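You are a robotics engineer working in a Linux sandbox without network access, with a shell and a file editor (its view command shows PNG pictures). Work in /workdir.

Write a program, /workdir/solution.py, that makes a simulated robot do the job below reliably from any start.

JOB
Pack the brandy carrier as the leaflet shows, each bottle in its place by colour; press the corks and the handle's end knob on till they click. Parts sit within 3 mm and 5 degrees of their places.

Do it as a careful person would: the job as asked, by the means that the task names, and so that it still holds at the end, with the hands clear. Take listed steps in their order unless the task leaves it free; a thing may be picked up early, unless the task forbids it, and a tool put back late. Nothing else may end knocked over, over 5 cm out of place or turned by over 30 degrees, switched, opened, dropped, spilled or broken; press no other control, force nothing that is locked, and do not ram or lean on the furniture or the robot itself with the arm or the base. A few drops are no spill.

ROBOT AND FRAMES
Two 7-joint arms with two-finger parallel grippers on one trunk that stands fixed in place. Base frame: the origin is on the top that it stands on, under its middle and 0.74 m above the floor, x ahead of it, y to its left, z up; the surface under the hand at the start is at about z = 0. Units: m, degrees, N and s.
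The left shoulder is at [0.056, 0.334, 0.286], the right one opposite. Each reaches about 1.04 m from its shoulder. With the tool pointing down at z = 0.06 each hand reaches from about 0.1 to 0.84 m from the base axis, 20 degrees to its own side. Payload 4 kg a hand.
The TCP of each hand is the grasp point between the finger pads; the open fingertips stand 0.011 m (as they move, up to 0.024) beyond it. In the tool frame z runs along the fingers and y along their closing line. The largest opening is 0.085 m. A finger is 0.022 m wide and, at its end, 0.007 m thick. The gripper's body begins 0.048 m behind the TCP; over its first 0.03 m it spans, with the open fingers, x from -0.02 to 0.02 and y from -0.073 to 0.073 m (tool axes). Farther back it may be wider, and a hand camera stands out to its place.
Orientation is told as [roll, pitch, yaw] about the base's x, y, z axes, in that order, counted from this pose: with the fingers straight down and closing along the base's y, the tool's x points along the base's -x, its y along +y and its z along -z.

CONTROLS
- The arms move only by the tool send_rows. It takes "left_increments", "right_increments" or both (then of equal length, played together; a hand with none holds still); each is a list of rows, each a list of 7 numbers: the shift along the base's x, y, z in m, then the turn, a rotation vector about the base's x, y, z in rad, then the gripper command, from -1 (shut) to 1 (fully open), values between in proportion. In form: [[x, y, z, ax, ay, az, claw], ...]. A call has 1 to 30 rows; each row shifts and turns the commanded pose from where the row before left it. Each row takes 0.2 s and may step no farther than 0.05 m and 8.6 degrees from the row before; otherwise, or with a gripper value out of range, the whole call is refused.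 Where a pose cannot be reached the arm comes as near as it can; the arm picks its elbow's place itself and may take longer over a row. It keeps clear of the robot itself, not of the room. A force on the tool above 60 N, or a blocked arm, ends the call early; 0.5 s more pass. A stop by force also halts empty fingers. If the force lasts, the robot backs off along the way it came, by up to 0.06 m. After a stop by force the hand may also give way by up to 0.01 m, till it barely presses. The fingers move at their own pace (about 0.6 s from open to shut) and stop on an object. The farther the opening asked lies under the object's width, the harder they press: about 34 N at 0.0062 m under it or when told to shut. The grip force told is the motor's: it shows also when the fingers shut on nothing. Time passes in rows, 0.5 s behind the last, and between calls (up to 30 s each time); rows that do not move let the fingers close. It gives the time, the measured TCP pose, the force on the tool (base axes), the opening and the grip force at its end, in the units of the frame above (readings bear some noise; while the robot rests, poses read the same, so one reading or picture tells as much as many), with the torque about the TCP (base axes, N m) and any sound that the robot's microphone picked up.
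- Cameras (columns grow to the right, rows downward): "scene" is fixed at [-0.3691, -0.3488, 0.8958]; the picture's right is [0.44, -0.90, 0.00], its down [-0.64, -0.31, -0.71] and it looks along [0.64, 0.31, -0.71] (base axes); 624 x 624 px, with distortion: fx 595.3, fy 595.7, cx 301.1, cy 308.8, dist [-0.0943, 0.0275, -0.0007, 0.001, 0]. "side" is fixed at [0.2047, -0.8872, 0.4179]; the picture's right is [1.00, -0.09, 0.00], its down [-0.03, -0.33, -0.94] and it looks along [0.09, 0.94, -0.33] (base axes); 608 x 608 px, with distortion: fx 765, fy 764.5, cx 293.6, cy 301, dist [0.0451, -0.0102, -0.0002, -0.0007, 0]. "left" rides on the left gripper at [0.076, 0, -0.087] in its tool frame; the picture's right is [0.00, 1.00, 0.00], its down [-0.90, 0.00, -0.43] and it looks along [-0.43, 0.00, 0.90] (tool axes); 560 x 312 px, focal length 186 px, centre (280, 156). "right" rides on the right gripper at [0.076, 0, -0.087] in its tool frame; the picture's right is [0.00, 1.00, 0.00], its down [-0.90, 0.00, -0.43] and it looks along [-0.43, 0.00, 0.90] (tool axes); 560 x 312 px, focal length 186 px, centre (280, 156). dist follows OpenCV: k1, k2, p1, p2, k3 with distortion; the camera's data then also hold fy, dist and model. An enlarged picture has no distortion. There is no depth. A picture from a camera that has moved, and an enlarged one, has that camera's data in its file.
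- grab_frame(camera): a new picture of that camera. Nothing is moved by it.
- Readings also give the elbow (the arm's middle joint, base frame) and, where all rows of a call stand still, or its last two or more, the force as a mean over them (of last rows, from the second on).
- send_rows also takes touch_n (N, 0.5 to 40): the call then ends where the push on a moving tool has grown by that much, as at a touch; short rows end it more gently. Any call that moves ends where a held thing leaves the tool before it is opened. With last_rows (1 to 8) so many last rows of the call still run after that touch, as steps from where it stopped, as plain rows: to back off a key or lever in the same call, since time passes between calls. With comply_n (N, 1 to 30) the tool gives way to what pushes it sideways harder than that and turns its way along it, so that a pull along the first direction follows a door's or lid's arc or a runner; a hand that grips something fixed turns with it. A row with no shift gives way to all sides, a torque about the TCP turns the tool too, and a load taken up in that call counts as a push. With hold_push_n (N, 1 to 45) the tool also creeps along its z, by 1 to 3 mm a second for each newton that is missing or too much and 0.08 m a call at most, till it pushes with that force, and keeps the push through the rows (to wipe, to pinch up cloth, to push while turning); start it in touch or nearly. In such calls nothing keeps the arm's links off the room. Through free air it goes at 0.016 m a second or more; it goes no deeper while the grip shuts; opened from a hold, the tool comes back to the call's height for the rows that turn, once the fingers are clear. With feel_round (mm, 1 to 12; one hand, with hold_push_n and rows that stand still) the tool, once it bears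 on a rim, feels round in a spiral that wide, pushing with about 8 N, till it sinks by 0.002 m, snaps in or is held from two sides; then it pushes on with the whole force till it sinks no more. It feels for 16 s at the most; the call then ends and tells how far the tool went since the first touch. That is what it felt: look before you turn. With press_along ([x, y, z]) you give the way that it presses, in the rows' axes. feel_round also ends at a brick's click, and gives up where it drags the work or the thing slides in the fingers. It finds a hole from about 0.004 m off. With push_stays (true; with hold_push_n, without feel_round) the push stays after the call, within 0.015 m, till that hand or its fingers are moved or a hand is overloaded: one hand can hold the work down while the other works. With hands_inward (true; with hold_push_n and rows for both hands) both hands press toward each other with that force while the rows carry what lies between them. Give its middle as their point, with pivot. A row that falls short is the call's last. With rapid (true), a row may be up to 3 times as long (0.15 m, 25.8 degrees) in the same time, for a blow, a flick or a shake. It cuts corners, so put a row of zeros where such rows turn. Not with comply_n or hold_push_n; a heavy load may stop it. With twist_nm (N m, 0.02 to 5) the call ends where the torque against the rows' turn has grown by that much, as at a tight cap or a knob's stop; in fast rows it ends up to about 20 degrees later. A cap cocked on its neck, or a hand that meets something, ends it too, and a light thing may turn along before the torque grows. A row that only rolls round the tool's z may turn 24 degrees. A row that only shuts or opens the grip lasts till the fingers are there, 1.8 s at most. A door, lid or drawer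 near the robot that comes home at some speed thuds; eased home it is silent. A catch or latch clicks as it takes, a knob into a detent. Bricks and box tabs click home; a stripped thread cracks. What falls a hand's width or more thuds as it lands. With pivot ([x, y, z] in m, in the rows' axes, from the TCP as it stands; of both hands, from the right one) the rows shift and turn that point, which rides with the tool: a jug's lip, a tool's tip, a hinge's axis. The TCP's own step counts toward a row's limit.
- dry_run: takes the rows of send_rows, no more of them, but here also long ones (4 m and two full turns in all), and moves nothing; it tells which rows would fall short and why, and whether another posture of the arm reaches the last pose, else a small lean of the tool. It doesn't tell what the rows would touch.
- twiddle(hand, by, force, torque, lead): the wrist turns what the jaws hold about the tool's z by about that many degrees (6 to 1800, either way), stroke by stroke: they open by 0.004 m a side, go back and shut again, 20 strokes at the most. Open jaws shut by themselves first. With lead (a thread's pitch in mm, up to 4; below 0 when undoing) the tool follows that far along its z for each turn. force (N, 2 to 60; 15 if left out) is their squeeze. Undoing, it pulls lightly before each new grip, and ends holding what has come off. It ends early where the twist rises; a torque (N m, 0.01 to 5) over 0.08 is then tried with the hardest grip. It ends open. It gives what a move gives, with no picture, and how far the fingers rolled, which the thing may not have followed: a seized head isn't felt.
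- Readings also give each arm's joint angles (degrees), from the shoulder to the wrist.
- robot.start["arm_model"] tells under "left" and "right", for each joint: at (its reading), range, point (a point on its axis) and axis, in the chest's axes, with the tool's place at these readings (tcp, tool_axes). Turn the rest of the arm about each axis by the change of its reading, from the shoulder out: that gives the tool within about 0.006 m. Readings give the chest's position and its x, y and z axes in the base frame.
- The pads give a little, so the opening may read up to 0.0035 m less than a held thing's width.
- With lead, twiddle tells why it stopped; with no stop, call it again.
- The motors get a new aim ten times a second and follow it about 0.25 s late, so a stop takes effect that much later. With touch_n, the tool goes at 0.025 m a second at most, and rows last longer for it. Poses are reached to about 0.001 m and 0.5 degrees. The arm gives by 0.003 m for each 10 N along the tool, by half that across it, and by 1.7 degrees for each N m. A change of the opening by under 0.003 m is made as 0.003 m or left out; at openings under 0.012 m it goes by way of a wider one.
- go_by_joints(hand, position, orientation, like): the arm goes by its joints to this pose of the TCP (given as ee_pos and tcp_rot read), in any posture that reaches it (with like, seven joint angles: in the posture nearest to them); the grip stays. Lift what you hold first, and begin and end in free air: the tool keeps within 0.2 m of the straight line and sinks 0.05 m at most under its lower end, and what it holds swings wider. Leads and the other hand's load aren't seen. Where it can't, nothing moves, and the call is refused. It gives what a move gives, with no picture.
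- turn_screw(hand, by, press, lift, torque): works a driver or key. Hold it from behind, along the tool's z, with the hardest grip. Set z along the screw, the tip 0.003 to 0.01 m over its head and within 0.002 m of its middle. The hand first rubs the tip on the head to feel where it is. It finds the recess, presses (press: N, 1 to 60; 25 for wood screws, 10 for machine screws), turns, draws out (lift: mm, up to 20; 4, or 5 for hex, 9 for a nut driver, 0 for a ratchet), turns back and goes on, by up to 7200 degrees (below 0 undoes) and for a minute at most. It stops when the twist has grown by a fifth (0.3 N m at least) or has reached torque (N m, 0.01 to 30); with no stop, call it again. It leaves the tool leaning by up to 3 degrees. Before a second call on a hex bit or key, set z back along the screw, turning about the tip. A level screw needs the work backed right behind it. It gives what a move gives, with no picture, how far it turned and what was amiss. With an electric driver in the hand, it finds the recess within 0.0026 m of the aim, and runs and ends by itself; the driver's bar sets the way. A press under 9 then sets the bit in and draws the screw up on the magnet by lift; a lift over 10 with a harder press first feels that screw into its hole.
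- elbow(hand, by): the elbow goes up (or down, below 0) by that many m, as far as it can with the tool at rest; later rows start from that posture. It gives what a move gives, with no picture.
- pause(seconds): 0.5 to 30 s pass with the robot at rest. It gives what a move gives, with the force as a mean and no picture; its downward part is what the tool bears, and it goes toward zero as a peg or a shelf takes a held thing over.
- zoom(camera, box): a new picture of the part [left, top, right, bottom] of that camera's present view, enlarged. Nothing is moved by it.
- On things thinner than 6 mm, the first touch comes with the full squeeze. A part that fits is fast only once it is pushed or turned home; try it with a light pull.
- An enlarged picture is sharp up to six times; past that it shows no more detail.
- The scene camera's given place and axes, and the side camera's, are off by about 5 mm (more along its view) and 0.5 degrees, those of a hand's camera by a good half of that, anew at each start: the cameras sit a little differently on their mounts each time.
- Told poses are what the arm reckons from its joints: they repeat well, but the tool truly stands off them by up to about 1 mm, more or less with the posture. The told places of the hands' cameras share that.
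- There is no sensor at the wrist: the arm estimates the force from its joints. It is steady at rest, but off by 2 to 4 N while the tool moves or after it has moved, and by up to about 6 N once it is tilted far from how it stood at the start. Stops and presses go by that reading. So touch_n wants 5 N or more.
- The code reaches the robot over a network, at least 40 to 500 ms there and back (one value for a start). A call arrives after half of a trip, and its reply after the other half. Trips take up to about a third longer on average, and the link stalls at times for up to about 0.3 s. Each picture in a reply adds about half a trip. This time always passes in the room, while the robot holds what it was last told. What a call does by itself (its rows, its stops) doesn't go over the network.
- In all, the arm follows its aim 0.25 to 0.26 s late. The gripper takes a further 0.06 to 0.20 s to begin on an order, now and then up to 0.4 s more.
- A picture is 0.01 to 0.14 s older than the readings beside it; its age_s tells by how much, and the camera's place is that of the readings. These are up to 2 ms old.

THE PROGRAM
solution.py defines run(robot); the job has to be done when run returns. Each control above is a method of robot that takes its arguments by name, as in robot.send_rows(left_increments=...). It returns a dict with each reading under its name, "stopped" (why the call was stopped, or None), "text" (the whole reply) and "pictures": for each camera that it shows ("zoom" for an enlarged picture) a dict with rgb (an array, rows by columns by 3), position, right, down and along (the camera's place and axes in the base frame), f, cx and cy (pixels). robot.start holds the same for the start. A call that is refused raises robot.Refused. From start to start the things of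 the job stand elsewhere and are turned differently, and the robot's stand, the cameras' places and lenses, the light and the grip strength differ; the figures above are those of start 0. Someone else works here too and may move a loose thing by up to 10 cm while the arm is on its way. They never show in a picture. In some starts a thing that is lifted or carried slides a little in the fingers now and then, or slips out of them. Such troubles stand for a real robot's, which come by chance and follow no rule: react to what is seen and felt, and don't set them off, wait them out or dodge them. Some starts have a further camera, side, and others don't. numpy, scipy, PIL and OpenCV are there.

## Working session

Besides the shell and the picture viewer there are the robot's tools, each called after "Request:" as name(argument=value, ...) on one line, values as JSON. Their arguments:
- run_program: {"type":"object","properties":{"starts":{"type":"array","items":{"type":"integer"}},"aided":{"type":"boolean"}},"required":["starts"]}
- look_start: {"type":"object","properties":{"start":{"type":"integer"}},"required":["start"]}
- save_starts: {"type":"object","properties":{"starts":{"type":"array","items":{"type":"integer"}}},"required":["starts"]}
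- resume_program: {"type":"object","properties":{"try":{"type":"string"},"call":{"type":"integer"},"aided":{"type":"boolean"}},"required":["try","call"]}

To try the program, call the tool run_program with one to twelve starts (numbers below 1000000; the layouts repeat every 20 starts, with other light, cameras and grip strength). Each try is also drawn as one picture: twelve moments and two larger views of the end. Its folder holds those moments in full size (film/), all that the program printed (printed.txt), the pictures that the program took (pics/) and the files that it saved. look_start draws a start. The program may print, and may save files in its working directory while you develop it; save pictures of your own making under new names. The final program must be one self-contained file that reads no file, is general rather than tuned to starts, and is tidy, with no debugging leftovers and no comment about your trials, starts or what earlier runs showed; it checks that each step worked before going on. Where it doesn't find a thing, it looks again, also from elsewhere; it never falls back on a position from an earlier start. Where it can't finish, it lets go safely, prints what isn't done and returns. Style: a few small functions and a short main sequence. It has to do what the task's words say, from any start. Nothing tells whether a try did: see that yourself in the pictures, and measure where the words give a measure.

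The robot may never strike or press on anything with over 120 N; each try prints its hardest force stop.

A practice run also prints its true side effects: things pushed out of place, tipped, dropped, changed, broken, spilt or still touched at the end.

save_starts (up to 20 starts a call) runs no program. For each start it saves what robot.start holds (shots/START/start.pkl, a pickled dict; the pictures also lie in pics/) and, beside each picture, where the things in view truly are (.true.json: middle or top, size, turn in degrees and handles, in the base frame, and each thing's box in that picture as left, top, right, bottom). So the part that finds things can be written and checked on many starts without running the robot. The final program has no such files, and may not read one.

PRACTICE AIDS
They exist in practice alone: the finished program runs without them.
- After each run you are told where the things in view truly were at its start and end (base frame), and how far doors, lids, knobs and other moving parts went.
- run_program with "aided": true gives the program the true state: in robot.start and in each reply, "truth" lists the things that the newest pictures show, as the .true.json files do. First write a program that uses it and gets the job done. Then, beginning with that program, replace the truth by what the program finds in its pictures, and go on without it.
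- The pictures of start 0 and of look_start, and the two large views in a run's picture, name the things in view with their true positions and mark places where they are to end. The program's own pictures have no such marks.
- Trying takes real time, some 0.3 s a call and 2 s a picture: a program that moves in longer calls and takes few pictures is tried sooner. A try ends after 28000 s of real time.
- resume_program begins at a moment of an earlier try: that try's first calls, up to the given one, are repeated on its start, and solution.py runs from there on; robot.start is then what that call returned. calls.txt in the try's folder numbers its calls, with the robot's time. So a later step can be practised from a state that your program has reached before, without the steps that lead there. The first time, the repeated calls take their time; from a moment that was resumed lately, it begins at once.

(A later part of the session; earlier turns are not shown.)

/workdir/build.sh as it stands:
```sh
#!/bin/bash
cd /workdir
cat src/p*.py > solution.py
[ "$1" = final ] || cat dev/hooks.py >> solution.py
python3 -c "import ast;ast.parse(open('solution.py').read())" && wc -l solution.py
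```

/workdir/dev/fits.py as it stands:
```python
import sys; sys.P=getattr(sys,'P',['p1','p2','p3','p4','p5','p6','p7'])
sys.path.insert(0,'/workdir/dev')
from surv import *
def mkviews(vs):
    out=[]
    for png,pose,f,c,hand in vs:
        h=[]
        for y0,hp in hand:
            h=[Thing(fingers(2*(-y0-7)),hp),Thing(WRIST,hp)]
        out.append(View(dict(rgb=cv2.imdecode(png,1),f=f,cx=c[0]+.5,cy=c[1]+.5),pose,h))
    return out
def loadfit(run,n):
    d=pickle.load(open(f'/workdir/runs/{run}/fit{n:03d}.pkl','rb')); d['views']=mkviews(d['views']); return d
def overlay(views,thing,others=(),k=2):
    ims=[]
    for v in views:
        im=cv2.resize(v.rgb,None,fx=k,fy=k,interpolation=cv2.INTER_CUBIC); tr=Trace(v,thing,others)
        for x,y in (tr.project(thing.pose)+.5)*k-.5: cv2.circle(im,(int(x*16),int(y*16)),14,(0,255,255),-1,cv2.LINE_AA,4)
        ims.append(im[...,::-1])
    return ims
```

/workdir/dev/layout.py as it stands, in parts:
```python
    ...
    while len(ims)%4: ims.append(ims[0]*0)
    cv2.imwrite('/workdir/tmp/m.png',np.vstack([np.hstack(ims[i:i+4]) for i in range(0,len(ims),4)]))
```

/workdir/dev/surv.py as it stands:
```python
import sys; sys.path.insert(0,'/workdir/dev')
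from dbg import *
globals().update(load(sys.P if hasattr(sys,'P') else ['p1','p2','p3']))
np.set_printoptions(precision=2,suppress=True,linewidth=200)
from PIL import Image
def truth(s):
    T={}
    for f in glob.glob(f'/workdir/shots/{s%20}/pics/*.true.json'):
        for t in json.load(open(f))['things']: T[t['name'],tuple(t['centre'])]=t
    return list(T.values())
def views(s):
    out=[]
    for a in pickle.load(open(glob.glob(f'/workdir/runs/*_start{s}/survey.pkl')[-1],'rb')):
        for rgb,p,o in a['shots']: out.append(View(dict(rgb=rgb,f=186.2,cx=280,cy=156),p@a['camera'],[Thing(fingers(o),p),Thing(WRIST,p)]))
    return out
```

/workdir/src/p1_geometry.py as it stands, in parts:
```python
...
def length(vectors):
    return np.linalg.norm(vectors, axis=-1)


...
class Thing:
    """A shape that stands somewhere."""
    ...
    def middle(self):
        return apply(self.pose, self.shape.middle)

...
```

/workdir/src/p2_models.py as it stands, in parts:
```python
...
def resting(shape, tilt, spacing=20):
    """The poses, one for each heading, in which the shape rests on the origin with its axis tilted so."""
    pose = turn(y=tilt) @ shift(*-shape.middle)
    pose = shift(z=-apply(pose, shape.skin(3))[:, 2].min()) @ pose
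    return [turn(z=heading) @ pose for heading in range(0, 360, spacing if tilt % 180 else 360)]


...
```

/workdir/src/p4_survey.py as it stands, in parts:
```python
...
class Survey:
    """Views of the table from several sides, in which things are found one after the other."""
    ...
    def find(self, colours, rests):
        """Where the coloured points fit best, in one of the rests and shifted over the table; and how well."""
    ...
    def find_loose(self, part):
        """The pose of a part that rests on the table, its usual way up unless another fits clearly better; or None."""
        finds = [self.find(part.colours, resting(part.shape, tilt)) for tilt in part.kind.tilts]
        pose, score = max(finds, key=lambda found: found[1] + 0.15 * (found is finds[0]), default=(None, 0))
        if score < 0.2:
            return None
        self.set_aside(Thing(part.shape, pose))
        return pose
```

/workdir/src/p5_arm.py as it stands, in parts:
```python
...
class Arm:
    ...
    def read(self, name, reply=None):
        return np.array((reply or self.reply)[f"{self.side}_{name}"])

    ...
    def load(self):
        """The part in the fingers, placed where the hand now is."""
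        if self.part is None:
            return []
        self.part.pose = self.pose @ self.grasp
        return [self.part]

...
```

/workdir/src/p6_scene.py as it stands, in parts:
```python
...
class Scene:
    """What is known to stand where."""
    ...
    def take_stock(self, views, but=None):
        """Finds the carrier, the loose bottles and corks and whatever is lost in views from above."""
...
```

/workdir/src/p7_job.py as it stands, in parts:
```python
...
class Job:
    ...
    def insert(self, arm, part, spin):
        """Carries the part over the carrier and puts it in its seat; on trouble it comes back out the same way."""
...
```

```bash
cd /workdir; export OMP_NUM_THREADS=1 OPENBLAS_NUM_THREADS=1
(python3 dev/plan_test.py q 0 1 2 3 4 5 7 8 9 10 11 12 13 14 15 16 17 18 19 > tmp/plan_all.txt 2>&1 &)
ls runs; ls runs/011_start12/*.pkl | grep survey
cat > dev/stock_test.py <<'EOF'
import sys; sys.path.insert(0,'/workdir/dev')
from fits import *
NAMES=dict(cherry='red',walnut='black',fig='blue',plum='purple',quince='yellow',sage='green')
for run in sys.argv[1:]:
    s=int(run.split('start')[1]); f=sorted(glob.glob(f'/workdir/runs/{run}/survey*.pkl'))[0]
    d=pickle.load(open(f,'rb')); vs=mkviews(d['views']); sc=Scene(); t=time.time(); sc.take_stock(vs); T=truth(s)
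    out=[]
    for p in [sc.carrier]+sc.parts:
        if p.pose is None: out.append(f'{p.name}:None'); continue
        m=p.middle(); e=min(length(m[:2]-1000*np.array(t_['centre'][:2])) for t_ in T); tilt=np.degrees(np.arccos(p.pose[2,2]))
        out.append(f'{e:.0f}'+(f'(t{tilt:.0f})' if tilt>1 else ''))
    print(run,' '.join(out),f'{time.time()-t:.0f}s', 'cork tilts', [t_.get('tilt') for t_ in T if t_['name']=='cork' and t_.get('tilt')])
EOF
python3 dev/stock_test.py $(ls runs | grep ^011_)
```

```text
002_start1
003_start1
004_start1
005_start1
006_start1
007_start0
007_start2
007_start4
007_start7
008_start0
008_start1
008_start2
008_start3
008_start4
008_start5
008_start6
008_start7
008_start8
008_start9
009_start1
010_start0
010_start2
010_start3
010_start4
011_start10
011_start11
011_start12
011_start5
011_start6
011_start7
011_start8
011_start9
runs/011_start12/survey02.pkl
runs/011_start12/survey03.pkl
runs/011_start12/survey04.pkl
runs/011_start12/survey05.pkl
runs/011_start12/survey06.pkl
runs/011_start12/survey07.pkl
runs/011_start12/survey08.pkl
runs/011_start12/survey09.pkl
runs/011_start12/survey10.pkl
011_start10 1 1 1 3 2 1 2 5 2 4 3 3 1 2 5 1(t90) 73(t90) 5s cork tilts []
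011_start11 1 3 3 2 1 2 2 2 1 2 3 0 1 3 1 3(t90) 72(t90) 6s cork tilts []
011_start12 0 1 1 2 1 1 3 0 1 2 1 2 5(t90) 12(t90) 4(t90) 1(t90) 89(t90) 6s cork tilts [65]
011_start5 2 3 3 1 1 1 1 4 4 3 2 4 4 1 3 3(t90) 89(t90) 5s cork tilts []
011_start6 0 1 1 3 2 4 2 1 4 1 1 1 4 1 1 1(t90) 79(t90) 5s cork tilts []
011_start7 0 1 1 2 3 2 1 2 3 2 1 1 1 2 1 1(t90) 58(t90) 5s cork tilts []
011_start8 1 3 3 2 4 5 4 4 3 2 2 1 1 1 3 3(t90) 89(t90) 5s cork tilts []
011_start9 1 3 3 1 2 4 1 2 2 3 3 1 1 1 1 3(t90) 68(t90) 5s cork tilts []
```

```bash
cd /workdir; export OMP_NUM_THREADS=1 OPENBLAS_NUM_THREADS=1
cat > tmp/t1.py <<'EOF'
import sys; sys.path.insert(0,'/workdir/dev')
from fits import *
G=Scene.take_stock.__globals__
def fl(self, part):
    finds = [self.find(part.colours, resting(part.shape, tilt)) for tilt in part.kind.tilts]
    print(part.name, [(round(s,2), Thing(part.shape,p).middle().round().tolist()) for p,s in finds])
    return old(self,part)
old=Survey.find_loose; Survey.find_loose=fl
for run in sys.argv[1:]:
    s=int(run.split('start')[1]); f=sorted(glob.glob(f'/workdir/runs/{run}/survey*.pkl'))[0]
    d=pickle.load(open(f,'rb')); vs=mkviews(d['views']); sc=Scene(); sc.take_stock(vs); T=truth(s)
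    print([(t['centre'],t.get('tilt')) for t in T if t['name']=='cork'])
    cv2.imwrite('/workdir/tmp/m.png',np.vstack([np.hstack([v.rgb[...,::-1] for v in vs[i:i+2]]) for i in range(0,8,2)]))
EOF
python3 tmp/t1.py 011_start12
```

```text
red bottle [(0.66, [412.0, 384.0, 59.0]), (0.54, [412.0, 404.0, 20.0])]
black bottle [(0.55, [516.0, 60.0, 59.0]), (0.42, [520.0, 76.0, 20.0])]
blue bottle [(0.48, [404.0, 196.0, 59.0]), (0.37, [408.0, 220.0, 20.0])]
purple bottle [(0.56, [504.0, 300.0, 59.0]), (0.5, [512.0, 328.0, 20.0])]
yellow bottle [(0.6, [272.0, 296.0, 59.0]), (0.43, [260.0, 312.0, 20.0])]
green bottle [(0.56, [304.0, 184.0, 59.0]), (0.44, [296.0, 200.0, 20.0])]
red bottle's cork [(0.7, [108.0, -240.0, 12.0]), (0.78, [356.0, -200.0, 10.0]), (0.79, [208.0, 52.0, 12.0]), (0.63, [352.0, -200.0, 12.0])]
black bottle's cork [(0.68, [624.0, -256.0, 12.0]), (0.78, [356.0, -200.0, 10.0]), (0.79, [208.0, 52.0, 12.0]), (0.63, [352.0, -200.0, 12.0])]
blue bottle's cork [(0.64, [252.0, 80.0, 12.0]), (0.78, [356.0, -200.0, 10.0]), (0.79, [208.0, 52.0, 12.0]), (0.63, [352.0, -200.0, 12.0])]
purple bottle's cork [(0.62, [352.0, -200.0, 12.0]), (0.78, [356.0, -200.0, 10.0]), (0.79, [208.0, 52.0, 12.0]), (0.63, [352.0, -200.0, 12.0])]
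yellow bottle's cork [(0.62, [352.0, -200.0, 12.0]), (0.78, [356.0, -200.0, 10.0]), (0.78, [356.0, -196.0, 12.0]), (0.63, [352.0, -200.0, 12.0])]
green bottle's cork [(0.6, [168.0, -28.0, 12.0]), (0.74, [168.0, -24.0, 10.0]), (0.75, [168.0, -24.0, 12.0]), (0.61, [164.0, -32.0, 12.0])]
[([0.167, -0.028, 0.013], 0), ([0.346, -0.202, 0.011], 65), ([0.107, -0.238, 0.013], 0), ([0.624, -0.257, 0.013], 0), ([0.206, 0.047, 0.013], 0), ([0.252, 0.082, 0.013], 0)]
```

View /workdir/tmp/m.png

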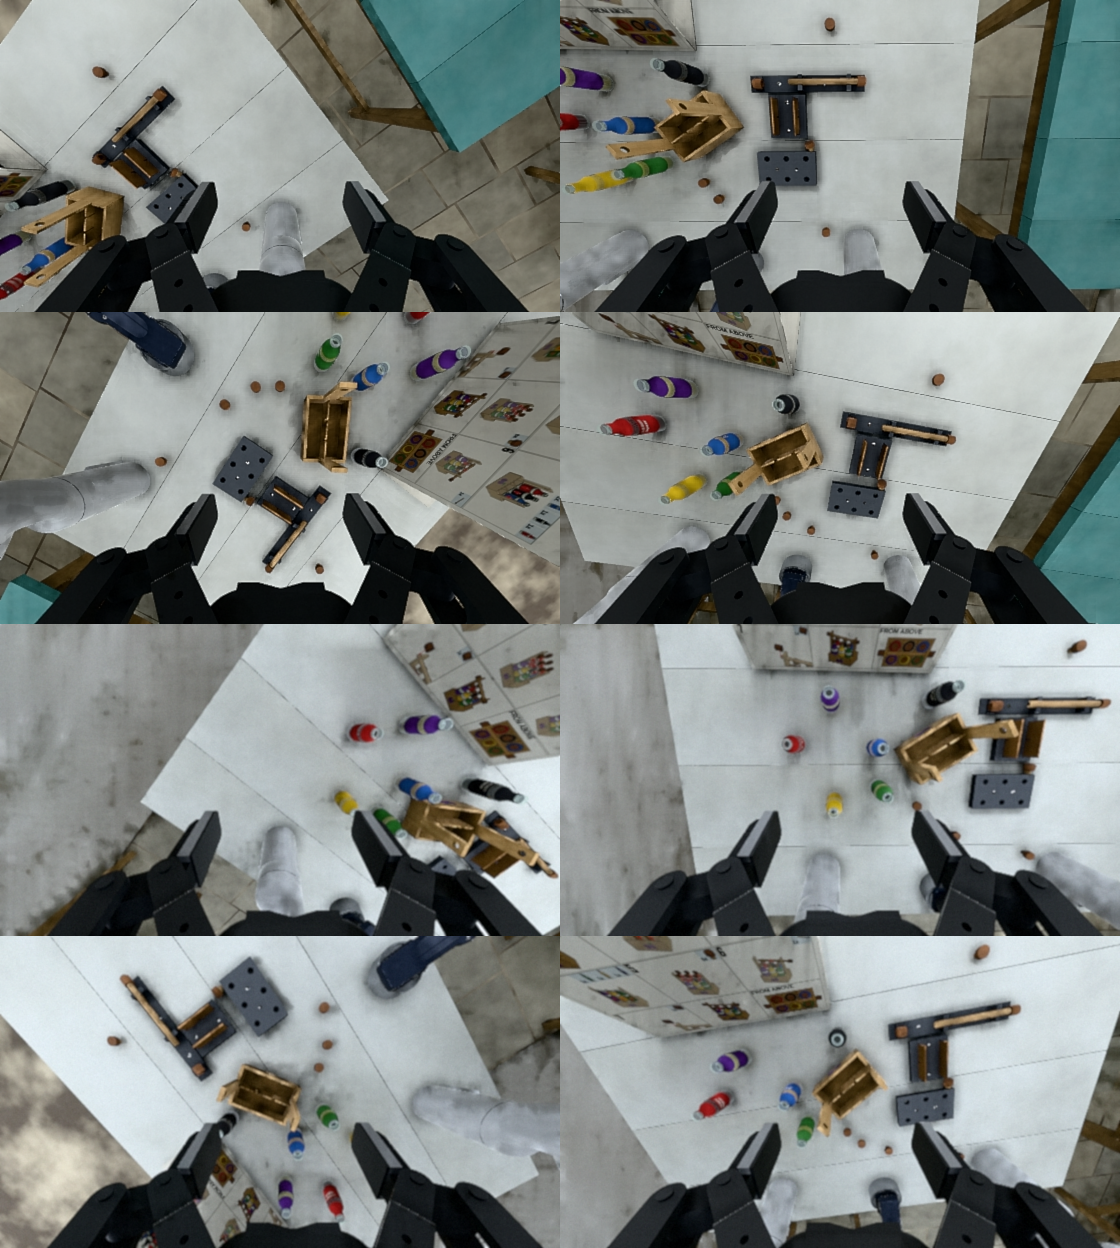

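```bash
cd /workdir; python3 - <<'EOF'
s=open('src/p4_survey.py').read()
s=s.replace("key=lambda found: found[1] + 0.15 * (found is finds[0])","key=lambda found: found[1] * (1.5 if found is finds[0] else 1)")
open('src/p4_survey.py','w').write(s)
EOF
./build.sh; cat tmp/plan_all.txt
```

```text
1306 solution.py
```

Request:
run_program(starts=[32,35,36,26,29,25,13,14,17,18,19,20])

```text
start 32: the program ran to its end; ended at 1310 s after 528 calls; force stops 0; side effects: none; picture: runs/012_start32/film.png
truly, at the start (base frame, m): bottle carrier middle [0.397, 0.057, 0.085], turned 123.0 degrees; divider card middle [0.42, -0.125, 0.029], turned 0.0 degrees; divider card middle [0.42, -0.175, 0.029], turned 0.0 degrees; plum brandy bottle middle [0.506, 0.302, 0.059], turned 133.0 degrees; quince brandy bottle middle [0.272, 0.296, 0.059], turned -149.0 degrees; sage brandy bottle middle [0.303, 0.184, 0.059], turned -91.0 degrees; cherry liqueur bottle middle [0.412, 0.386, 0.059], turned 7.0 degrees; walnut liqueur bottle middle [0.516, 0.061, 0.059], turned 174.0 degrees; fig brandy bottle middle [0.403, 0.197, 0.059], turned 103.0 degrees; handle rod middle [0.501, -0.25, 0.026], turned 0.0 degrees; cork middle [0.167, -0.028, 0.013], turned -114.0 degrees; cork middle [0.346, -0.202, 0.011], turned -105.0 degrees; cork middle [0.107, -0.238, 0.013], turned -56.0 degrees; cork middle [0.624, -0.257, 0.013], turned 103.0 degrees; cork middle [0.206, 0.047, 0.013], turned 58.0 degrees; cork middle [0.252, 0.082, 0.013], turned -178.0 degrees
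truly, at the end (base frame, m): bottle carrier middle [0.38, 0.045, 0.085], turned -90.0 degrees; divider card middle [0.38, 0.023, 0.033], turned -1.0 degrees; divider card middle [0.38, 0.068, 0.033], turned 1.0 degrees; plum brandy bottle middle [0.358, 0.089, 0.067], turned -47.0 degrees; quince brandy bottle middle [0.358, 0.046, 0.067], turned -180.0 degrees; sage brandy bottle middle [0.358, 0.001, 0.067], turned -31.0 degrees; cherry liqueur bottle middle [0.403, 0.09, 0.067], turned -69.0 degrees; walnut liqueur bottle middle [0.403, 0.045, 0.067], turned 144.0 degrees; fig brandy bottle middle [0.403, 0.001, 0.067], turned 147.0 degrees; handle rod middle [0.379, 0.042, 0.151], turned 0.0 degrees; cork middle [0.358, 0.089, 0.126], turned -173.0 degrees; cork middle [0.358, 0.001, 0.126], turned 140.0 degrees; cork middle [0.403, 0.001, 0.126], turned -26.0 degrees; cork middle [0.403, 0.09, 0.126], turned 163.0 degrees; cork middle [0.358, 0.046, 0.126], turned 28.0 degrees; cork middle [0.403, 0.045, 0.126], turned 167.0 degrees
Trouble: there is no room to move the green bottle's cork
Trouble: the green bottle's cork does not sit in its place

start 35: the program ran to its end; ended at 598 s after 231 calls; force stops 0; side effects: none; picture: runs/012_start35/film.png
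truly, at the start (base frame, m): bottle carrier middle [0.255, 0.047, 0.085], turned 153.0 degrees; divider card middle [0.37, -0.125, 0.029], turned 0.0 degrees; divider card middle [0.37, -0.175, 0.029], turned 0.0 degrees; plum brandy bottle middle [0.395, 0.419, 0.059], turned -117.0 degrees; quince brandy bottle middle [0.275, 0.379, 0.059], turned 155.0 degrees; sage brandy bottle middle [0.123, 0.176, 0.059], turned -64.0 degrees; cherry liqueur bottle middle [0.385, 0.345, 0.059], turned -88.0 degrees; walnut liqueur bottle middle [0.418, 0.207, 0.059], turned -32.0 degrees; fig brandy bottle middle [0.185, 0.336, 0.059], turned 149.0 degrees; handle rod middle [0.451, -0.25, 0.026], turned 0.0 degrees; cork middle [0.372, -0.26, 0.013], turned 7.0 degrees; cork middle [0.186, -0.236, 0.01], turned -33.0 degrees; cork middle [0.542, -0.2, 0.013], turned 97.0 degrees; cork middle [0.406, -0.005, 0.013], turned 60.0 degrees; cork middle [0.303, 0.211, 0.013], turned -28.0 degrees; cork middle [0.599, -0.127, 0.013], turned -29.0 degrees
truly, at the end (base frame, m): bottle carrier middle [0.281, 0.06, 0.085], turned -90.0 degrees; divider card middle [0.37, -0.125, 0.029], turned 0.0 degrees; divider card middle [0.35, -0.01, 0.025], turned 91.0 degrees; plum brandy bottle middle [0.395, 0.419, 0.059], turned -117.0 degrees; quince brandy bottle middle [0.275, 0.379, 0.059], turned 155.0 degrees; sage brandy bottle middle [0.123, 0.176, 0.059], turned -64.0 degrees; cherry liqueur bottle middle [0.385, 0.345, 0.059], turned -88.0 degrees; walnut liqueur bottle middle [0.418, 0.207, 0.059], turned -32.0 degrees; fig brandy bottle middle [0.185, 0.336, 0.059], turned 149.0 degrees; handle rod middle [0.451, -0.25, 0.026], turned 0.0 degrees; cork middle [0.372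, -0.26, 0.013], turned 7.0 degrees; cork middle [0.186, -0.236, 0.01], turned -33.0 degrees; cork middle [0.542, -0.2, 0.013], turned 97.0 degrees; cork middle [0.406, -0.005, 0.013], turned 60.0 degrees; cork middle [0.303, 0.211, 0.013], turned -28.0 degrees; cork middle [0.599, -0.127, 0.013], turned -29.0 degrees
Trouble: the right hand stopped on its way: stopped in row 22 (right hand): the held thing left the tool; the commanded pose is now the measured one
Trouble: the left card is not to be seen
Trouble: the left card is not to be seen
Trouble: the left card is not to be seen
Trouble: the left card is not to be seen
Trouble: the left card is not to be seen
Trouble: the left card is not to be seen
Stopping: gave up on the left card. Not done: left card, right card, red bottle, black bottle, blue bottle, purple bottle, yellow bottle, green bottle, red bottle's cork, black bottle's cork, blue bottle's cork, purple bottle's cork, yellow bottle's cork, green bottle's cork, handle rod, end knob

start 36: the program ran to its end; ended at 1545 s after 714 calls; force stops 0; side effects: none; picture: runs/012_start36/film.png
truly, at the start (base frame, m): bottle carrier middle [0.376, -0.025, 0.085], turned -117.0 degrees; divider card middle [0.42, -0.175, 0.029], turned 0.0 degrees; divider card middle [0.42, -0.225, 0.029], turned 0.0 degrees; plum brandy bottle middle [0.471, 0.383, 0.059], turned 34.0 degrees; quince brandy bottle middle [0.343, 0.396, 0.059], turned -13.0 degrees; sage brandy bottle middle [0.381, 0.115, 0.059], turned 59.0 degrees; cherry liqueur bottle middle [0.418, 0.277, 0.059], turned -60.0 degrees; walnut liqueur bottle middle [0.471, 0.207, 0.059], turned -79.0 degrees; fig brandy bottle middle [0.316, 0.234, 0.059], turned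 15.0 degrees; handle rod middle [0.501, -0.3, 0.026], turned 0.0 degrees; cork middle [0.23, -0.335, 0.013], turned -1.0 degrees; cork middle [0.173, -0.032, 0.013], turned 159.0 degrees; cork middle [0.2, 0.023, 0.013], turned 120.0 degrees; cork middle [0.172, -0.158, 0.013], turned 129.0 degrees; cork middle [0.368, -0.264, 0.01], turned 4.0 degrees; cork middle [0.641, -0.156, 0.013], turned -45.0 degrees
truly, at the end (base frame, m): bottle carrier middle [0.359, 0.017, 0.085], turned -108.0 degrees; divider card middle [0.352, -0.005, 0.033], turned -18.0 degrees; divider card middle [0.365, 0.038, 0.033], turned 161.0 degrees; plum brandy bottle middle [0.351, 0.066, 0.067], turned -148.0 degrees; quince brandy bottle middle [0.338, 0.025, 0.067], turned -87.0 degrees; sage brandy bottle middle [0.324, -0.018, 0.067], turned 86.0 degrees; cherry liqueur bottle middle [0.393, 0.053, 0.067], turned -122.0 degrees; walnut liqueur bottle middle [0.38, 0.01, 0.067], turned -126.0 degrees; fig brandy bottle middle [0.367, -0.032, 0.067], turned 72.0 degrees; handle rod middle [0.501, -0.3, 0.026], turned 0.0 degrees; cork middle [0.338, 0.025, 0.126], turned 86.0 degrees; cork middle [0.367, -0.032, 0.126], turned 109.0 degrees; cork middle [0.38, 0.01, 0.126], turned 92.0 degrees; cork middle [0.351, 0.066, 0.126], turned -82.0 degrees; cork middle [0.324, -0.018, 0.126], turned 39.0 degrees; cork middle [0.393, 0.053, 0.126], turned 57.0 degrees
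Trouble: the left card does not go in
Trouble: the green bottle's cork is not where it was
Trouble: there is no room to move the handle rod
Trouble: there is no room to move the handle rod
Trouble: there is no room to move the handle rod
Trouble: there is no room to move the handle rod
Trouble: there is no room to move the handle rod
Trouble: there is no room to move the handle rod
Trouble: there is no room to move the handle rod
Stopping: gave up on the handle rod. Not done: handle rod, end knob

start 26: the program ran to its end; ended at 1048 s after 474 calls; force stops 0; side effects: none; picture: runs/012_start26/film.png
truly, at the start (base frame, m): bottle carrier middle [0.191, 0.042, 0.085], turned 101.0 degrees; divider card middle [0.32, -0.175, 0.029], turned 0.0 degrees; divider card middle [0.32, -0.225, 0.029], turned 0.0 degrees; plum brandy bottle middle [0.332, 0.346, 0.059], turned -142.0 degrees; quince brandy bottle middle [0.127, 0.26, 0.059], turned -109.0 degrees; sage brandy bottle middle [0.184, 0.17, 0.059], turned 155.0 degrees; cherry liqueur bottle middle [0.341, 0.205, 0.059], turned -100.0 degrees; walnut liqueur bottle middle [0.343, -0.018, 0.059], turned -87.0 degrees; fig brandy bottle middle [0.257, 0.246, 0.059], turned -72.0 degrees; handle rod middle [0.401, -0.3, 0.026], turned 0.0 degrees; cork middle [0.124, -0.188, 0.013], turned -23.0 degrees; cork middle [0.055, -0.064, 0.013], turned -163.0 degrees; cork middle [0.093, 0.123, 0.013], turned -48.0 degrees; cork middle [0.447, -0.069, 0.013], turned 156.0 degrees; cork middle [0.288, 0.073, 0.013], turned -180.0 degrees; cork middle [0.307, -0.315, 0.013], turned 159.0 degrees
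truly, at the end (base frame, m): bottle carrier middle [0.422, 0.084, 0.085], turned -90.0 degrees; divider card middle [0.422, 0.061, 0.033], turned -2.0 degrees; divider card middle [0.422, 0.106, 0.033], turned 1.0 degrees; plum brandy bottle middle [0.399, 0.129, 0.067], turned 98.0 degrees; quince brandy bottle middle [0.399, 0.084, 0.067], turned -155.0 degrees; sage brandy bottle middle [0.4, 0.04, 0.067], turned -160.0 degrees; cherry liqueur bottle middle [0.444, 0.128, 0.067], turned -131.0 degrees; walnut liqueur bottle middle [0.444, 0.084, 0.067], turned -87.0 degrees; fig brandy bottle middle [0.444, 0.039, 0.067], turned 19.0 degrees; handle rod middle [0.422, 0.08, 0.151], turned 0.0 degrees; cork middle [0.444, 0.128, 0.126], turned -69.0 degrees; cork middle [0.444, 0.039, 0.126], turned -28.0 degrees; cork middle [0.399, 0.084, 0.126], turned -94.0 degrees; cork middle [0.399, 0.129, 0.126], turned -159.0 degrees; cork middle [0.444, 0.084, 0.126], turned -148.0 degrees; cork middle [0.4, 0.04, 0.126], turned -65.0 degrees

start 29: the program ran to its end; ended at 1605 s after 691 calls; force stops 0; side effects: none; picture: runs/012_start29/film.png
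truly, at the start (base frame, m): bottle carrier middle [0.363, -0.068, 0.085], turned -145.0 degrees; divider card middle [0.42, -0.275, 0.029], turned 0.0 degrees; divider card middle [0.42, -0.325, 0.029], turned 0.0 degrees; plum brandy bottle middle [0.416, 0.283, 0.059], turned -47.0 degrees; quince brandy bottle middle [0.138, 0.22, 0.059], turned 121.0 degrees; sage brandy bottle middle [0.297, 0.11, 0.059], turned -9.0 degrees; cherry liqueur bottle middle [0.467, 0.136, 0.059], turned 9.0 degrees; walnut liqueur bottle middle [0.426, 0.061, 0.059], turned -88.0 degrees; fig brandy bottle middle [0.124, 0.004, 0.059], turned 126.0 degrees; handle rod middle [0.501, -0.4, 0.026], turned 0.0 degrees; cork middle [0.566, -0.254, 0.013], turned -138.0 degrees; cork middle [0.213, -0.104, 0.013], turned -14.0 degrees; cork middle [0.558, -0.327, 0.013], turned 96.0 degrees; cork middle [0.283, -0.203, 0.013], turned 96.0 degrees; cork middle [0.563, -0.044, 0.013], turned -13.0 degrees; cork middle [0.197, -0.316, 0.013], turned 159.0 degrees
truly, at the end (base frame, m): bottle carrier middle [0.371, -0.125, 0.085], turned -78.0 degrees; divider card middle [0.376, -0.147, 0.033], turned 11.0 degrees; divider card middle [0.366, -0.103, 0.033], turned -169.0 degrees; plum brandy bottle middle [0.341, -0.086, 0.067], turned -127.0 degrees; quince brandy bottle middle [0.35, -0.13, 0.067], turned 147.0 degrees; sage brandy bottle middle [0.359, -0.173, 0.067], turned 122.0 degrees; cherry liqueur bottle middle [0.384, -0.078, 0.067], turned -10.0 degrees; walnut liqueur bottle middle [0.394, -0.121, 0.067], turned -61.0 degrees; fig brandy bottle middle [0.402, -0.165, 0.067], turned 123.0 degrees; handle rod middle [0.372, -0.129, 0.151], turned 11.0 degrees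; cork middle [0.35, -0.13, 0.126], turned -92.0 degrees; cork middle [0.394, -0.121, 0.126], turned 27.0 degrees; cork middle [0.359, -0.173, 0.126], turned 88.0 degrees; cork middle [0.341, -0.086, 0.126], turned 62.0 degrees; cork middle [0.384, -0.078, 0.126], turned 36.0 degrees; cork middle [0.402, -0.165, 0.126], turned -117.0 degrees
Trouble: the right hand stopped on its way: stopped in row 24 (right hand): the force on the tool changed by as much as was asked; the commanded pose now lies on the row's line, as far along as the tool got
Trouble: the right card keeps moving
Trouble: the end knob has not clicked
Trouble: the end knob has not clicked

start 25: the program ran to its end; ended at 1317 s after 578 calls; force stops 0; side effects: none; picture: runs/012_start25/film.png
truly, at the start (base frame, m): bottle carrier middle [0.212, 0.055, 0.085], turned 78.0 degrees; divider card middle [0.37, -0.175, 0.029], turned 0.0 degrees; divider card middle [0.37, -0.225, 0.029], turned 0.0 degrees; plum brandy bottle middle [0.351, 0.329, 0.059], turned 10.0 degrees; quince brandy bottle middle [0.24, 0.388, 0.059], turned -64.0 degrees; sage brandy bottle middle [0.096, 0.07, 0.059], turned 3.0 degrees; cherry liqueur bottle middle [0.392, 0.215, 0.059], turned -3.0 degrees; walnut liqueur bottle middle [0.425, 0.151, 0.059], turned 114.0 degrees; fig brandy bottle middle [0.255, 0.216, 0.059], turned -129.0 degrees; handle rod middle [0.451, -0.3, 0.026], turned 0.0 degrees; cork middle [0.329, -0.313, 0.013], turned 126.0 degrees; cork middle [0.336, 0.07, 0.013], turned -23.0 degrees; cork middle [0.078, -0.148, 0.013], turned 88.0 degrees; cork middle [0.419, 0.049, 0.013], turned 103.0 degrees; cork middle [0.08, -0.035, 0.013], turned 105.0 degrees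; cork middle [0.345, -0.034, 0.013], turned 122.0 degrees
truly, at the end (base frame, m): bottle carrier middle [0.241, 0.041, 0.085], turned -89.0 degrees; divider card middle [0.242, 0.018, 0.033], turned 0.0 degrees; divider card middle [0.24, 0.063, 0.033], turned -179.0 degrees; plum brandy bottle middle [0.217, 0.085, 0.067], turned -123.0 degrees; quince brandy bottle middle [0.218, 0.04, 0.067], turned -123.0 degrees; sage brandy bottle middle [0.22, -0.005, 0.067], turned 95.0 degrees; cherry liqueur bottle middle [0.263, 0.086, 0.067], turned -46.0 degrees; walnut liqueur bottle middle [0.264, 0.041, 0.067], turned 85.0 degrees; fig brandy bottle middle [0.264, -0.004, 0.067], turned -53.0 degrees; handle rod middle [0.451, -0.3, 0.026], turned 0.0 degrees; cork middle [0.264, -0.004, 0.126], turned -158.0 degrees; cork middle [0.264, 0.041, 0.126], turned -80.0 degrees; cork middle [0.218, 0.04, 0.126], turned 90.0 degrees; cork middle [0.263, 0.086, 0.126], turned 76.0 degrees; cork middle [0.22, -0.005, 0.126], turned -134.0 degrees; cork middle [0.217, 0.085, 0.126], turned -2.0 degrees
Trouble: there is no room to move the handle rod
Trouble: there is no room to move the handle rod
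Trouble: there is no room to move the handle rod
Trouble: there is no room to move the handle rod
Trouble: there is no room to move the handle rod
Trouble: there is no room to move the handle rod
Trouble: there is no room to move the handle rod
Stopping: gave up on the handle rod. Not done: handle rod, end knob

start 13: the program ran to its end; ended at 1447 s after 634 calls; force stops 0; side effects: none; picture: runs/012_start13/film.png
truly, at the start (base frame, m): bottle carrier middle [0.405, -0.129, 0.085], turned 15.0 degrees; divider card middle [0.42, -0.275, 0.029], turned 0.0 degrees; divider card middle [0.42, -0.325, 0.029], turned 0.0 degrees; plum brandy bottle middle [0.478, 0.231, 0.059], turned -141.0 degrees; quince brandy bottle middle [0.21, 0.283, 0.059], turned -151.0 degrees; sage brandy bottle middle [0.177, -0.068, 0.059], turned -148.0 degrees; cherry liqueur bottle middle [0.367, 0.107, 0.059], turned -80.0 degrees; walnut liqueur bottle middle [0.469, 0.006, 0.059], turned 71.0 degrees; fig brandy bottle middle [0.226, 0.074, 0.059], turned -23.0 degrees; handle rod middle [0.501, -0.4, 0.026], turned 0.0 degrees; cork middle [0.276, -0.107, 0.013], turned -9.0 degrees; cork middle [0.619, -0.256, 0.013], turned 82.0 degrees; cork middle [0.377, -0.225, 0.013], turned 97.0 degrees; cork middle [0.249, -0.175, 0.013], turned -179.0 degrees; cork middle [0.431, -0.4, 0.013], turned 121.0 degrees; cork middle [0.239, -0.389, 0.013], turned -18.0 degrees
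truly, at the end (base frame, m): bottle carrier middle [0.38, -0.041, 0.085], turned -88.0 degrees; divider card middle [0.381, -0.063, 0.033], turned -177.0 degrees; divider card middle [0.379, -0.019, 0.033], turned -178.0 degrees; plum brandy bottle middle [0.357, 0.003, 0.067], turned 57.0 degrees; quince brandy bottle middle [0.358, -0.041, 0.067], turned 106.0 degrees; sage brandy bottle middle [0.36, -0.087, 0.067], turned -85.0 degrees; cherry liqueur bottle middle [0.401, 0.004, 0.067], turned -109.0 degrees; walnut liqueur bottle middle [0.403, -0.04, 0.067], turned 88.0 degrees; fig brandy bottle middle [0.405, -0.084, 0.067], turned -36.0 degrees; handle rod middle [0.38, -0.045, 0.151], turned 2.0 degrees; cork middle [0.403, -0.04, 0.126], turned -66.0 degrees; cork middle [0.358, -0.041, 0.126], turned 114.0 degrees; cork middle [0.405, -0.084, 0.126], turned -126.0 degrees; cork middle [0.401, 0.004, 0.126], turned 79.0 degrees; cork middle [0.357, 0.003, 0.126], turned 107.0 degrees; cork middle [0.36, -0.087, 0.126], turned 45.0 degrees
Trouble: the left card keeps moving
Trouble: the carrier is not where it was

start 14: the program ran to its end; ended at 1240 s after 521 calls; force stops 0; side effects: none; picture: runs/012_start14/film.png
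truly, at the start (base frame, m): bottle carrier middle [0.272, 0.096, 0.085], turned 170.0 degrees; divider card middle [0.42, -0.075, 0.029], turned 0.0 degrees; divider card middle [0.42, -0.125, 0.029], turned 0.0 degrees; plum brandy bottle middle [0.431, 0.408, 0.059], turned -94.0 degrees; quince brandy bottle middle [0.227, 0.49, 0.059], turned 169.0 degrees; sage brandy bottle middle [0.231, 0.275, 0.059], turned -49.0 degrees; cherry liqueur bottle middle [0.474, 0.265, 0.059], turned 75.0 degrees; walnut liqueur bottle middle [0.4, 0.301, 0.059], turned -178.0 degrees; fig brandy bottle middle [0.308, 0.361, 0.059], turned -95.0 degrees; handle rod middle [0.501, -0.2, 0.026], turned 0.0 degrees; cork middle [0.187, -0.104, 0.013], turned 51.0 degrees; cork middle [0.354, -0.217, 0.013], turned -131.0 degrees; cork middle [0.424, -0.257, 0.013], turned 136.0 degrees; cork middle [0.659, -0.08, 0.013], turned -1.0 degrees; cork middle [0.446, 0.144, 0.013], turned 104.0 degrees; cork middle [0.4, -0.038, 0.013], turned 28.0 degrees
truly, at the end (base frame, m): bottle carrier middle [0.322, 0.123, 0.085], turned -90.0 degrees; divider card middle [0.322, 0.101, 0.033], turned -2.0 degrees; divider card middle [0.322, 0.145, 0.033], turned 1.0 degrees; plum brandy bottle middle [0.301, 0.168, 0.067], turned 101.0 degrees; quince brandy bottle middle [0.3, 0.123, 0.067], turned 79.0 degrees; sage brandy bottle middle [0.3, 0.077, 0.067], turned 57.0 degrees; cherry liqueur bottle middle [0.345, 0.168, 0.067], turned 30.0 degrees; walnut liqueur bottle middle [0.345, 0.121, 0.067], turned 122.0 degrees; fig brandy bottle middle [0.345, 0.077, 0.067], turned -35.0 degrees; handle rod middle [0.322, 0.119, 0.151], turned 0.0 degrees; cork middle [0.301, 0.168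, 0.126], turned -37.0 degrees; cork middle [0.3, 0.123, 0.126], turned -104.0 degrees; cork middle [0.3, 0.077, 0.126], turned -104.0 degrees; cork middle [0.345, 0.168, 0.126], turned 73.0 degrees; cork middle [0.345, 0.121, 0.126], turned 89.0 degrees; cork middle [0.345, 0.077, 0.126], turned -1.0 degrees
Trouble: the blue bottle's cork is not where it was

start 17: the program ran to its end; ended at 1288 s after 608 calls; force stops 0; side effects: none; picture: runs/012_start17/film.png
truly, at the start (base frame, m): bottle carrier middle [0.228, -0.021, 0.085], turned 145.0 degrees; divider card middle [0.42, -0.225, 0.029], turned 0.0 degrees; divider card middle [0.42, -0.275, 0.029], turned 0.0 degrees; plum brandy bottle middle [0.313, 0.276, 0.059], turned -15.0 degrees; quince brandy bottle middle [0.111, 0.2, 0.059], turned 176.0 degrees; sage brandy bottle middle [0.415, 0.129, 0.059], turned 50.0 degrees; cherry liqueur bottle middle [0.391, 0.253, 0.059], turned 49.0 degrees; walnut liqueur bottle middle [0.39, -0.008, 0.059], turned 95.0 degrees; fig brandy bottle middle [0.281, 0.138, 0.059], turned 97.0 degrees; handle rod middle [0.501, -0.35, 0.026], turned 0.0 degrees; cork middle [0.256, -0.355, 0.013], turned -21.0 degrees; cork middle [0.453, -0.06, 0.013], turned -135.0 degrees; cork middle [0.399, -0.311, 0.013], turned 65.0 degrees; cork middle [0.205, -0.362, 0.013], turned 50.0 degrees; cork middle [0.575, -0.307, 0.013], turned 100.0 degrees; cork middle [0.351, -0.37, 0.013], turned 44.0 degrees
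truly, at the end (base frame, m): bottle carrier middle [0.272, -0.053, 0.085], turned -77.0 degrees; divider card middle [0.277, -0.075, 0.033], turned -167.0 degrees; divider card middle [0.267, -0.031, 0.033], turned 14.0 degrees; plum brandy bottle middle [0.24, -0.015, 0.067], turned -122.0 degrees; quince brandy bottle middle [0.251, -0.059, 0.067], turned -156.0 degrees; sage brandy bottle middle [0.261, -0.101, 0.067], turned -132.0 degrees; cherry liqueur bottle middle [0.284, -0.004, 0.067], turned 17.0 degrees; walnut liqueur bottle middle [0.294, -0.048, 0.067], turned 107.0 degrees; fig brandy bottle middle [0.304, -0.091, 0.067], turned 111.0 degrees; handle rod middle [0.272, -0.057, 0.151], turned 13.0 degrees; cork middle [0.304, -0.091, 0.126], turned 67.0 degrees; cork middle [0.251, -0.059, 0.126], turned -92.0 degrees; cork middle [0.284, -0.004, 0.126], turned -57.0 degrees; cork middle [0.24, -0.015, 0.126], turned -11.0 degrees; cork middle [0.261, -0.101, 0.126], turned 113.0 degrees; cork middle [0.294, -0.048, 0.126], turned 161.0 degrees
Trouble: the left card does not go in
Trouble: the right card keeps moving

start 18: the program ran to its end; ended at 1832 s after 745 calls; force stops 0; side effects: none; picture: runs/012_start18/film.png
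truly, at the start (base frame, m): bottle carrier middle [0.367, -0.09, 0.085], turned 4.0 degrees; divider card middle [0.42, -0.225, 0.029], turned 0.0 degrees; divider card middle [0.42, -0.275, 0.029], turned 0.0 degrees; plum brandy bottle middle [0.471, 0.297, 0.059], turned -128.0 degrees; quince brandy bottle middle [0.368, 0.284, 0.059], turned 65.0 degrees; sage brandy bottle middle [0.161, 0.003, 0.059], turned 156.0 degrees; cherry liqueur bottle middle [0.292, 0.102, 0.059], turned 112.0 degrees; walnut liqueur bottle middle [0.355, 0.019, 0.059], turned 12.0 degrees; fig brandy bottle middle [0.251, 0.217, 0.059], turned -75.0 degrees; handle rod middle [0.501, -0.35, 0.026], turned 0.0 degrees; cork middle [0.28, -0.373, 0.013], turned 134.0 degrees; cork middle [0.376, 0.082, 0.013], turned 97.0 degrees; cork middle [0.169, -0.208, 0.013], turned -135.0 degrees; cork middle [0.594, -0.126, 0.013], turned -92.0 degrees; cork middle [0.118, -0.231, 0.013], turned -90.0 degrees; cork middle [0.259, -0.037, 0.013], turned 176.0 degrees
truly, at the end (base frame, m): bottle carrier middle [0.465, -0.022, 0.085], turned -85.0 degrees; divider card middle [0.467, -0.044, 0.033], turned 4.0 degrees; divider card middle [0.463, 0.001, 0.033], turned -175.0 degrees; plum brandy bottle middle [0.44, 0.021, 0.067], turned 148.0 degrees; quince brandy bottle middle [0.442, -0.023, 0.067], turned 39.0 degrees; sage brandy bottle middle [0.446, -0.067, 0.067], turned -124.0 degrees; cherry liqueur bottle middle [0.484, 0.026, 0.067], turned 102.0 degrees; walnut liqueur bottle middle [0.487, -0.02, 0.067], turned 17.0 degrees; fig brandy bottle middle [0.492, -0.064, 0.067], turned 20.0 degrees; handle rod middle [0.465, -0.025, 0.151], turned 5.0 degrees; cork middle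 [0.492, -0.064, 0.126], turned -132.0 degrees; cork middle [0.484, 0.026, 0.126], turned -152.0 degrees; cork middle [0.487, -0.02, 0.126], turned 170.0 degrees; cork middle [0.442, -0.023, 0.126], turned -58.0 degrees; cork middle [0.446, -0.067, 0.126], turned -40.0 degrees; cork middle [0.44, 0.021, 0.126], turned 105.0 degrees
Trouble: the carrier is not where it was
Trouble: the carrier is not where it was
Trouble: there is no room to move the end knob
Trouble: the end knob does not sit in its place
Trouble: there is no room to move the end knob
Trouble: there is no room to move the end knob
Trouble: there is no room to move the end knob
Trouble: there is no room to move the end knob
Trouble: there is no room to move the end knob
Stopping: gave up on the end knob. Not done: end knob

start 19: the program ran to its end; ended at 1200 s after 425 calls; force stops 0; side effects: none; picture: runs/012_start19/film.png
truly, at the start (base frame, m): bottle carrier middle [0.402, 0.104, 0.085], turned -74.0 degrees; divider card middle [0.42, -0.125, 0.029], turned 0.0 degrees; divider card middle [0.42, -0.175, 0.029], turned 0.0 degrees; plum brandy bottle middle [0.427, 0.43, 0.059], turned -6.0 degrees; quince brandy bottle middle [0.082, 0.238, 0.059], turned 57.0 degrees; sage brandy bottle middle [0.239, 0.204, 0.059], turned -132.0 degrees; cherry liqueur bottle middle [0.347, 0.353, 0.059], turned -46.0 degrees; walnut liqueur bottle middle [0.415, 0.254, 0.059], turned -93.0 degrees; fig brandy bottle middle [0.233, 0.275, 0.059], turned -80.0 degrees; handle rod middle [0.501, -0.25, 0.026], turned 0.0 degrees; cork middle [0.235, -0.288, 0.013], turned 55.0 degrees; cork middle [0.252, 0.045, 0.013], turned -139.0 degrees; cork middle [0.163, 0.117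, 0.013], turned -4.0 degrees; cork middle [0.411, -0.049, 0.013], turned -146.0 degrees; cork middle [0.265, -0.024, 0.013], turned -107.0 degrees; cork middle [0.603, -0.074, 0.013], turned -62.0 degrees
truly, at the end (base frame, m): bottle carrier middle [0.402, 0.101, 0.085], turned -91.0 degrees; divider card middle [0.401, 0.079, 0.033], turned -2.0 degrees; divider card middle [0.402, 0.123, 0.033], turned 1.0 degrees; plum brandy bottle middle [0.381, 0.146, 0.067], turned -176.0 degrees; quince brandy bottle middle [0.082, 0.238, 0.059], turned 57.0 degrees; sage brandy bottle middle [0.239, 0.204, 0.059], turned -132.0 degrees; cherry liqueur bottle middle [0.425, 0.145, 0.067], turned -110.0 degrees; walnut liqueur bottle middle [0.424, 0.101, 0.067], turned -120.0 degrees; fig brandy bottle middle [0.424, 0.055, 0.067], turned -5.0 degrees; handle rod middle [0.501, -0.25, 0.026], turned 0.0 degrees; cork middle [0.235, -0.288, 0.013], turned 55.0 degrees; cork middle [0.252, 0.045, 0.013], turned -139.0 degrees; cork middle [0.163, 0.117, 0.013], turned -4.0 degrees; cork middle [0.411, -0.049, 0.013], turned -146.0 degrees; cork middle [0.265, -0.024, 0.013], turned -107.0 degrees; cork middle [0.603, -0.074, 0.013], turned -62.0 degrees
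Trouble: the left hand stopped on its way: stopped in row 4 (left hand): the held thing left the tool; the commanded pose is now the measured one
Trouble: there is no room to move the yellow bottle
Trouble: there is no room to move the yellow bottle
Trouble: there is no room to move the yellow bottle
Trouble: there is no room to move the yellow bottle
Trouble: there is no room to move the yellow bottle
Trouble: there is no room to move the yellow bottle
Trouble: there is no room to move the yellow bottle
Stopping: gave up on the yellow bottle. Not done: yellow bottle, green bottle, red bottle's cork, black bottle's cork, blue bottle's cork, purple bottle's cork, yellow bottle's cork, green bottle's cork, handle rod, end knob

start 20: the program ran to its end; ended at 1056 s after 487 calls; force stops 0; side effects: none; picture: runs/012_start20/film.png
truly, at the start (base frame, m): bottle carrier middle [0.213, 0.096, 0.085], turned -72.0 degrees; divider card middle [0.32, -0.075, 0.029], turned 0.0 degrees; divider card middle [0.32, -0.125, 0.029], turned 0.0 degrees; plum brandy bottle middle [0.33, 0.452, 0.059], turned -128.0 degrees; quince brandy bottle middle [0.243, 0.439, 0.059], turned 46.0 degrees; sage brandy bottle middle [0.101, 0.204, 0.059], turned 18.0 degrees; cherry liqueur bottle middle [0.347, 0.353, 0.059], turned -63.0 degrees; walnut liqueur bottle middle [0.393, 0.147, 0.059], turned -49.0 degrees; fig brandy bottle middle [0.183, 0.306, 0.059], turned -41.0 degrees; handle rod middle [0.401, -0.2, 0.026], turned 0.0 degrees; cork middle [0.062, 0.08, 0.013], turned 35.0 degrees; cork middle [0.272, -0.03, 0.013], turned -87.0 degrees; cork middle [0.377, -0.368, 0.013], turned 68.0 degrees; cork middle [0.396, 0.058, 0.013],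 turned -163.0 degrees; cork middle [0.257, -0.235, 0.013], turned -28.0 degrees; cork middle [0.066, -0.065, 0.013], turned 93.0 degrees
truly, at the end (base frame, m): bottle carrier middle [0.262, 0.122, 0.085], turned -85.0 degrees; divider card middle [0.264, 0.1, 0.033], turned 4.0 degrees; divider card middle [0.26, 0.145, 0.033], turned -176.0 degrees; plum brandy bottle middle [0.236, 0.165, 0.067], turned 87.0 degrees; quince brandy bottle middle [0.24, 0.121, 0.067], turned -24.0 degrees; sage brandy bottle middle [0.244, 0.075, 0.067], turned 173.0 degrees; cherry liqueur bottle middle [0.28, 0.17, 0.067], turned -118.0 degrees; walnut liqueur bottle middle [0.284, 0.124, 0.067], turned -59.0 degrees; fig brandy bottle middle [0.289, 0.079, 0.067], turned 39.0 degrees; handle rod middle [0.263, 0.119, 0.151], turned 5.0 degrees; cork middle [0.24, 0.121, 0.126], turned -5.0 degrees; cork middle [0.289, 0.079, 0.126], turned 52.0 degrees; cork middle [0.284, 0.124, 0.126], turned 162.0 degrees; cork middle [0.28, 0.17, 0.126], turned -159.0 degrees; cork middle [0.236, 0.165, 0.126], turned 128.0 degrees; cork middle [0.244, 0.075, 0.126], turned -112.0 degrees
```

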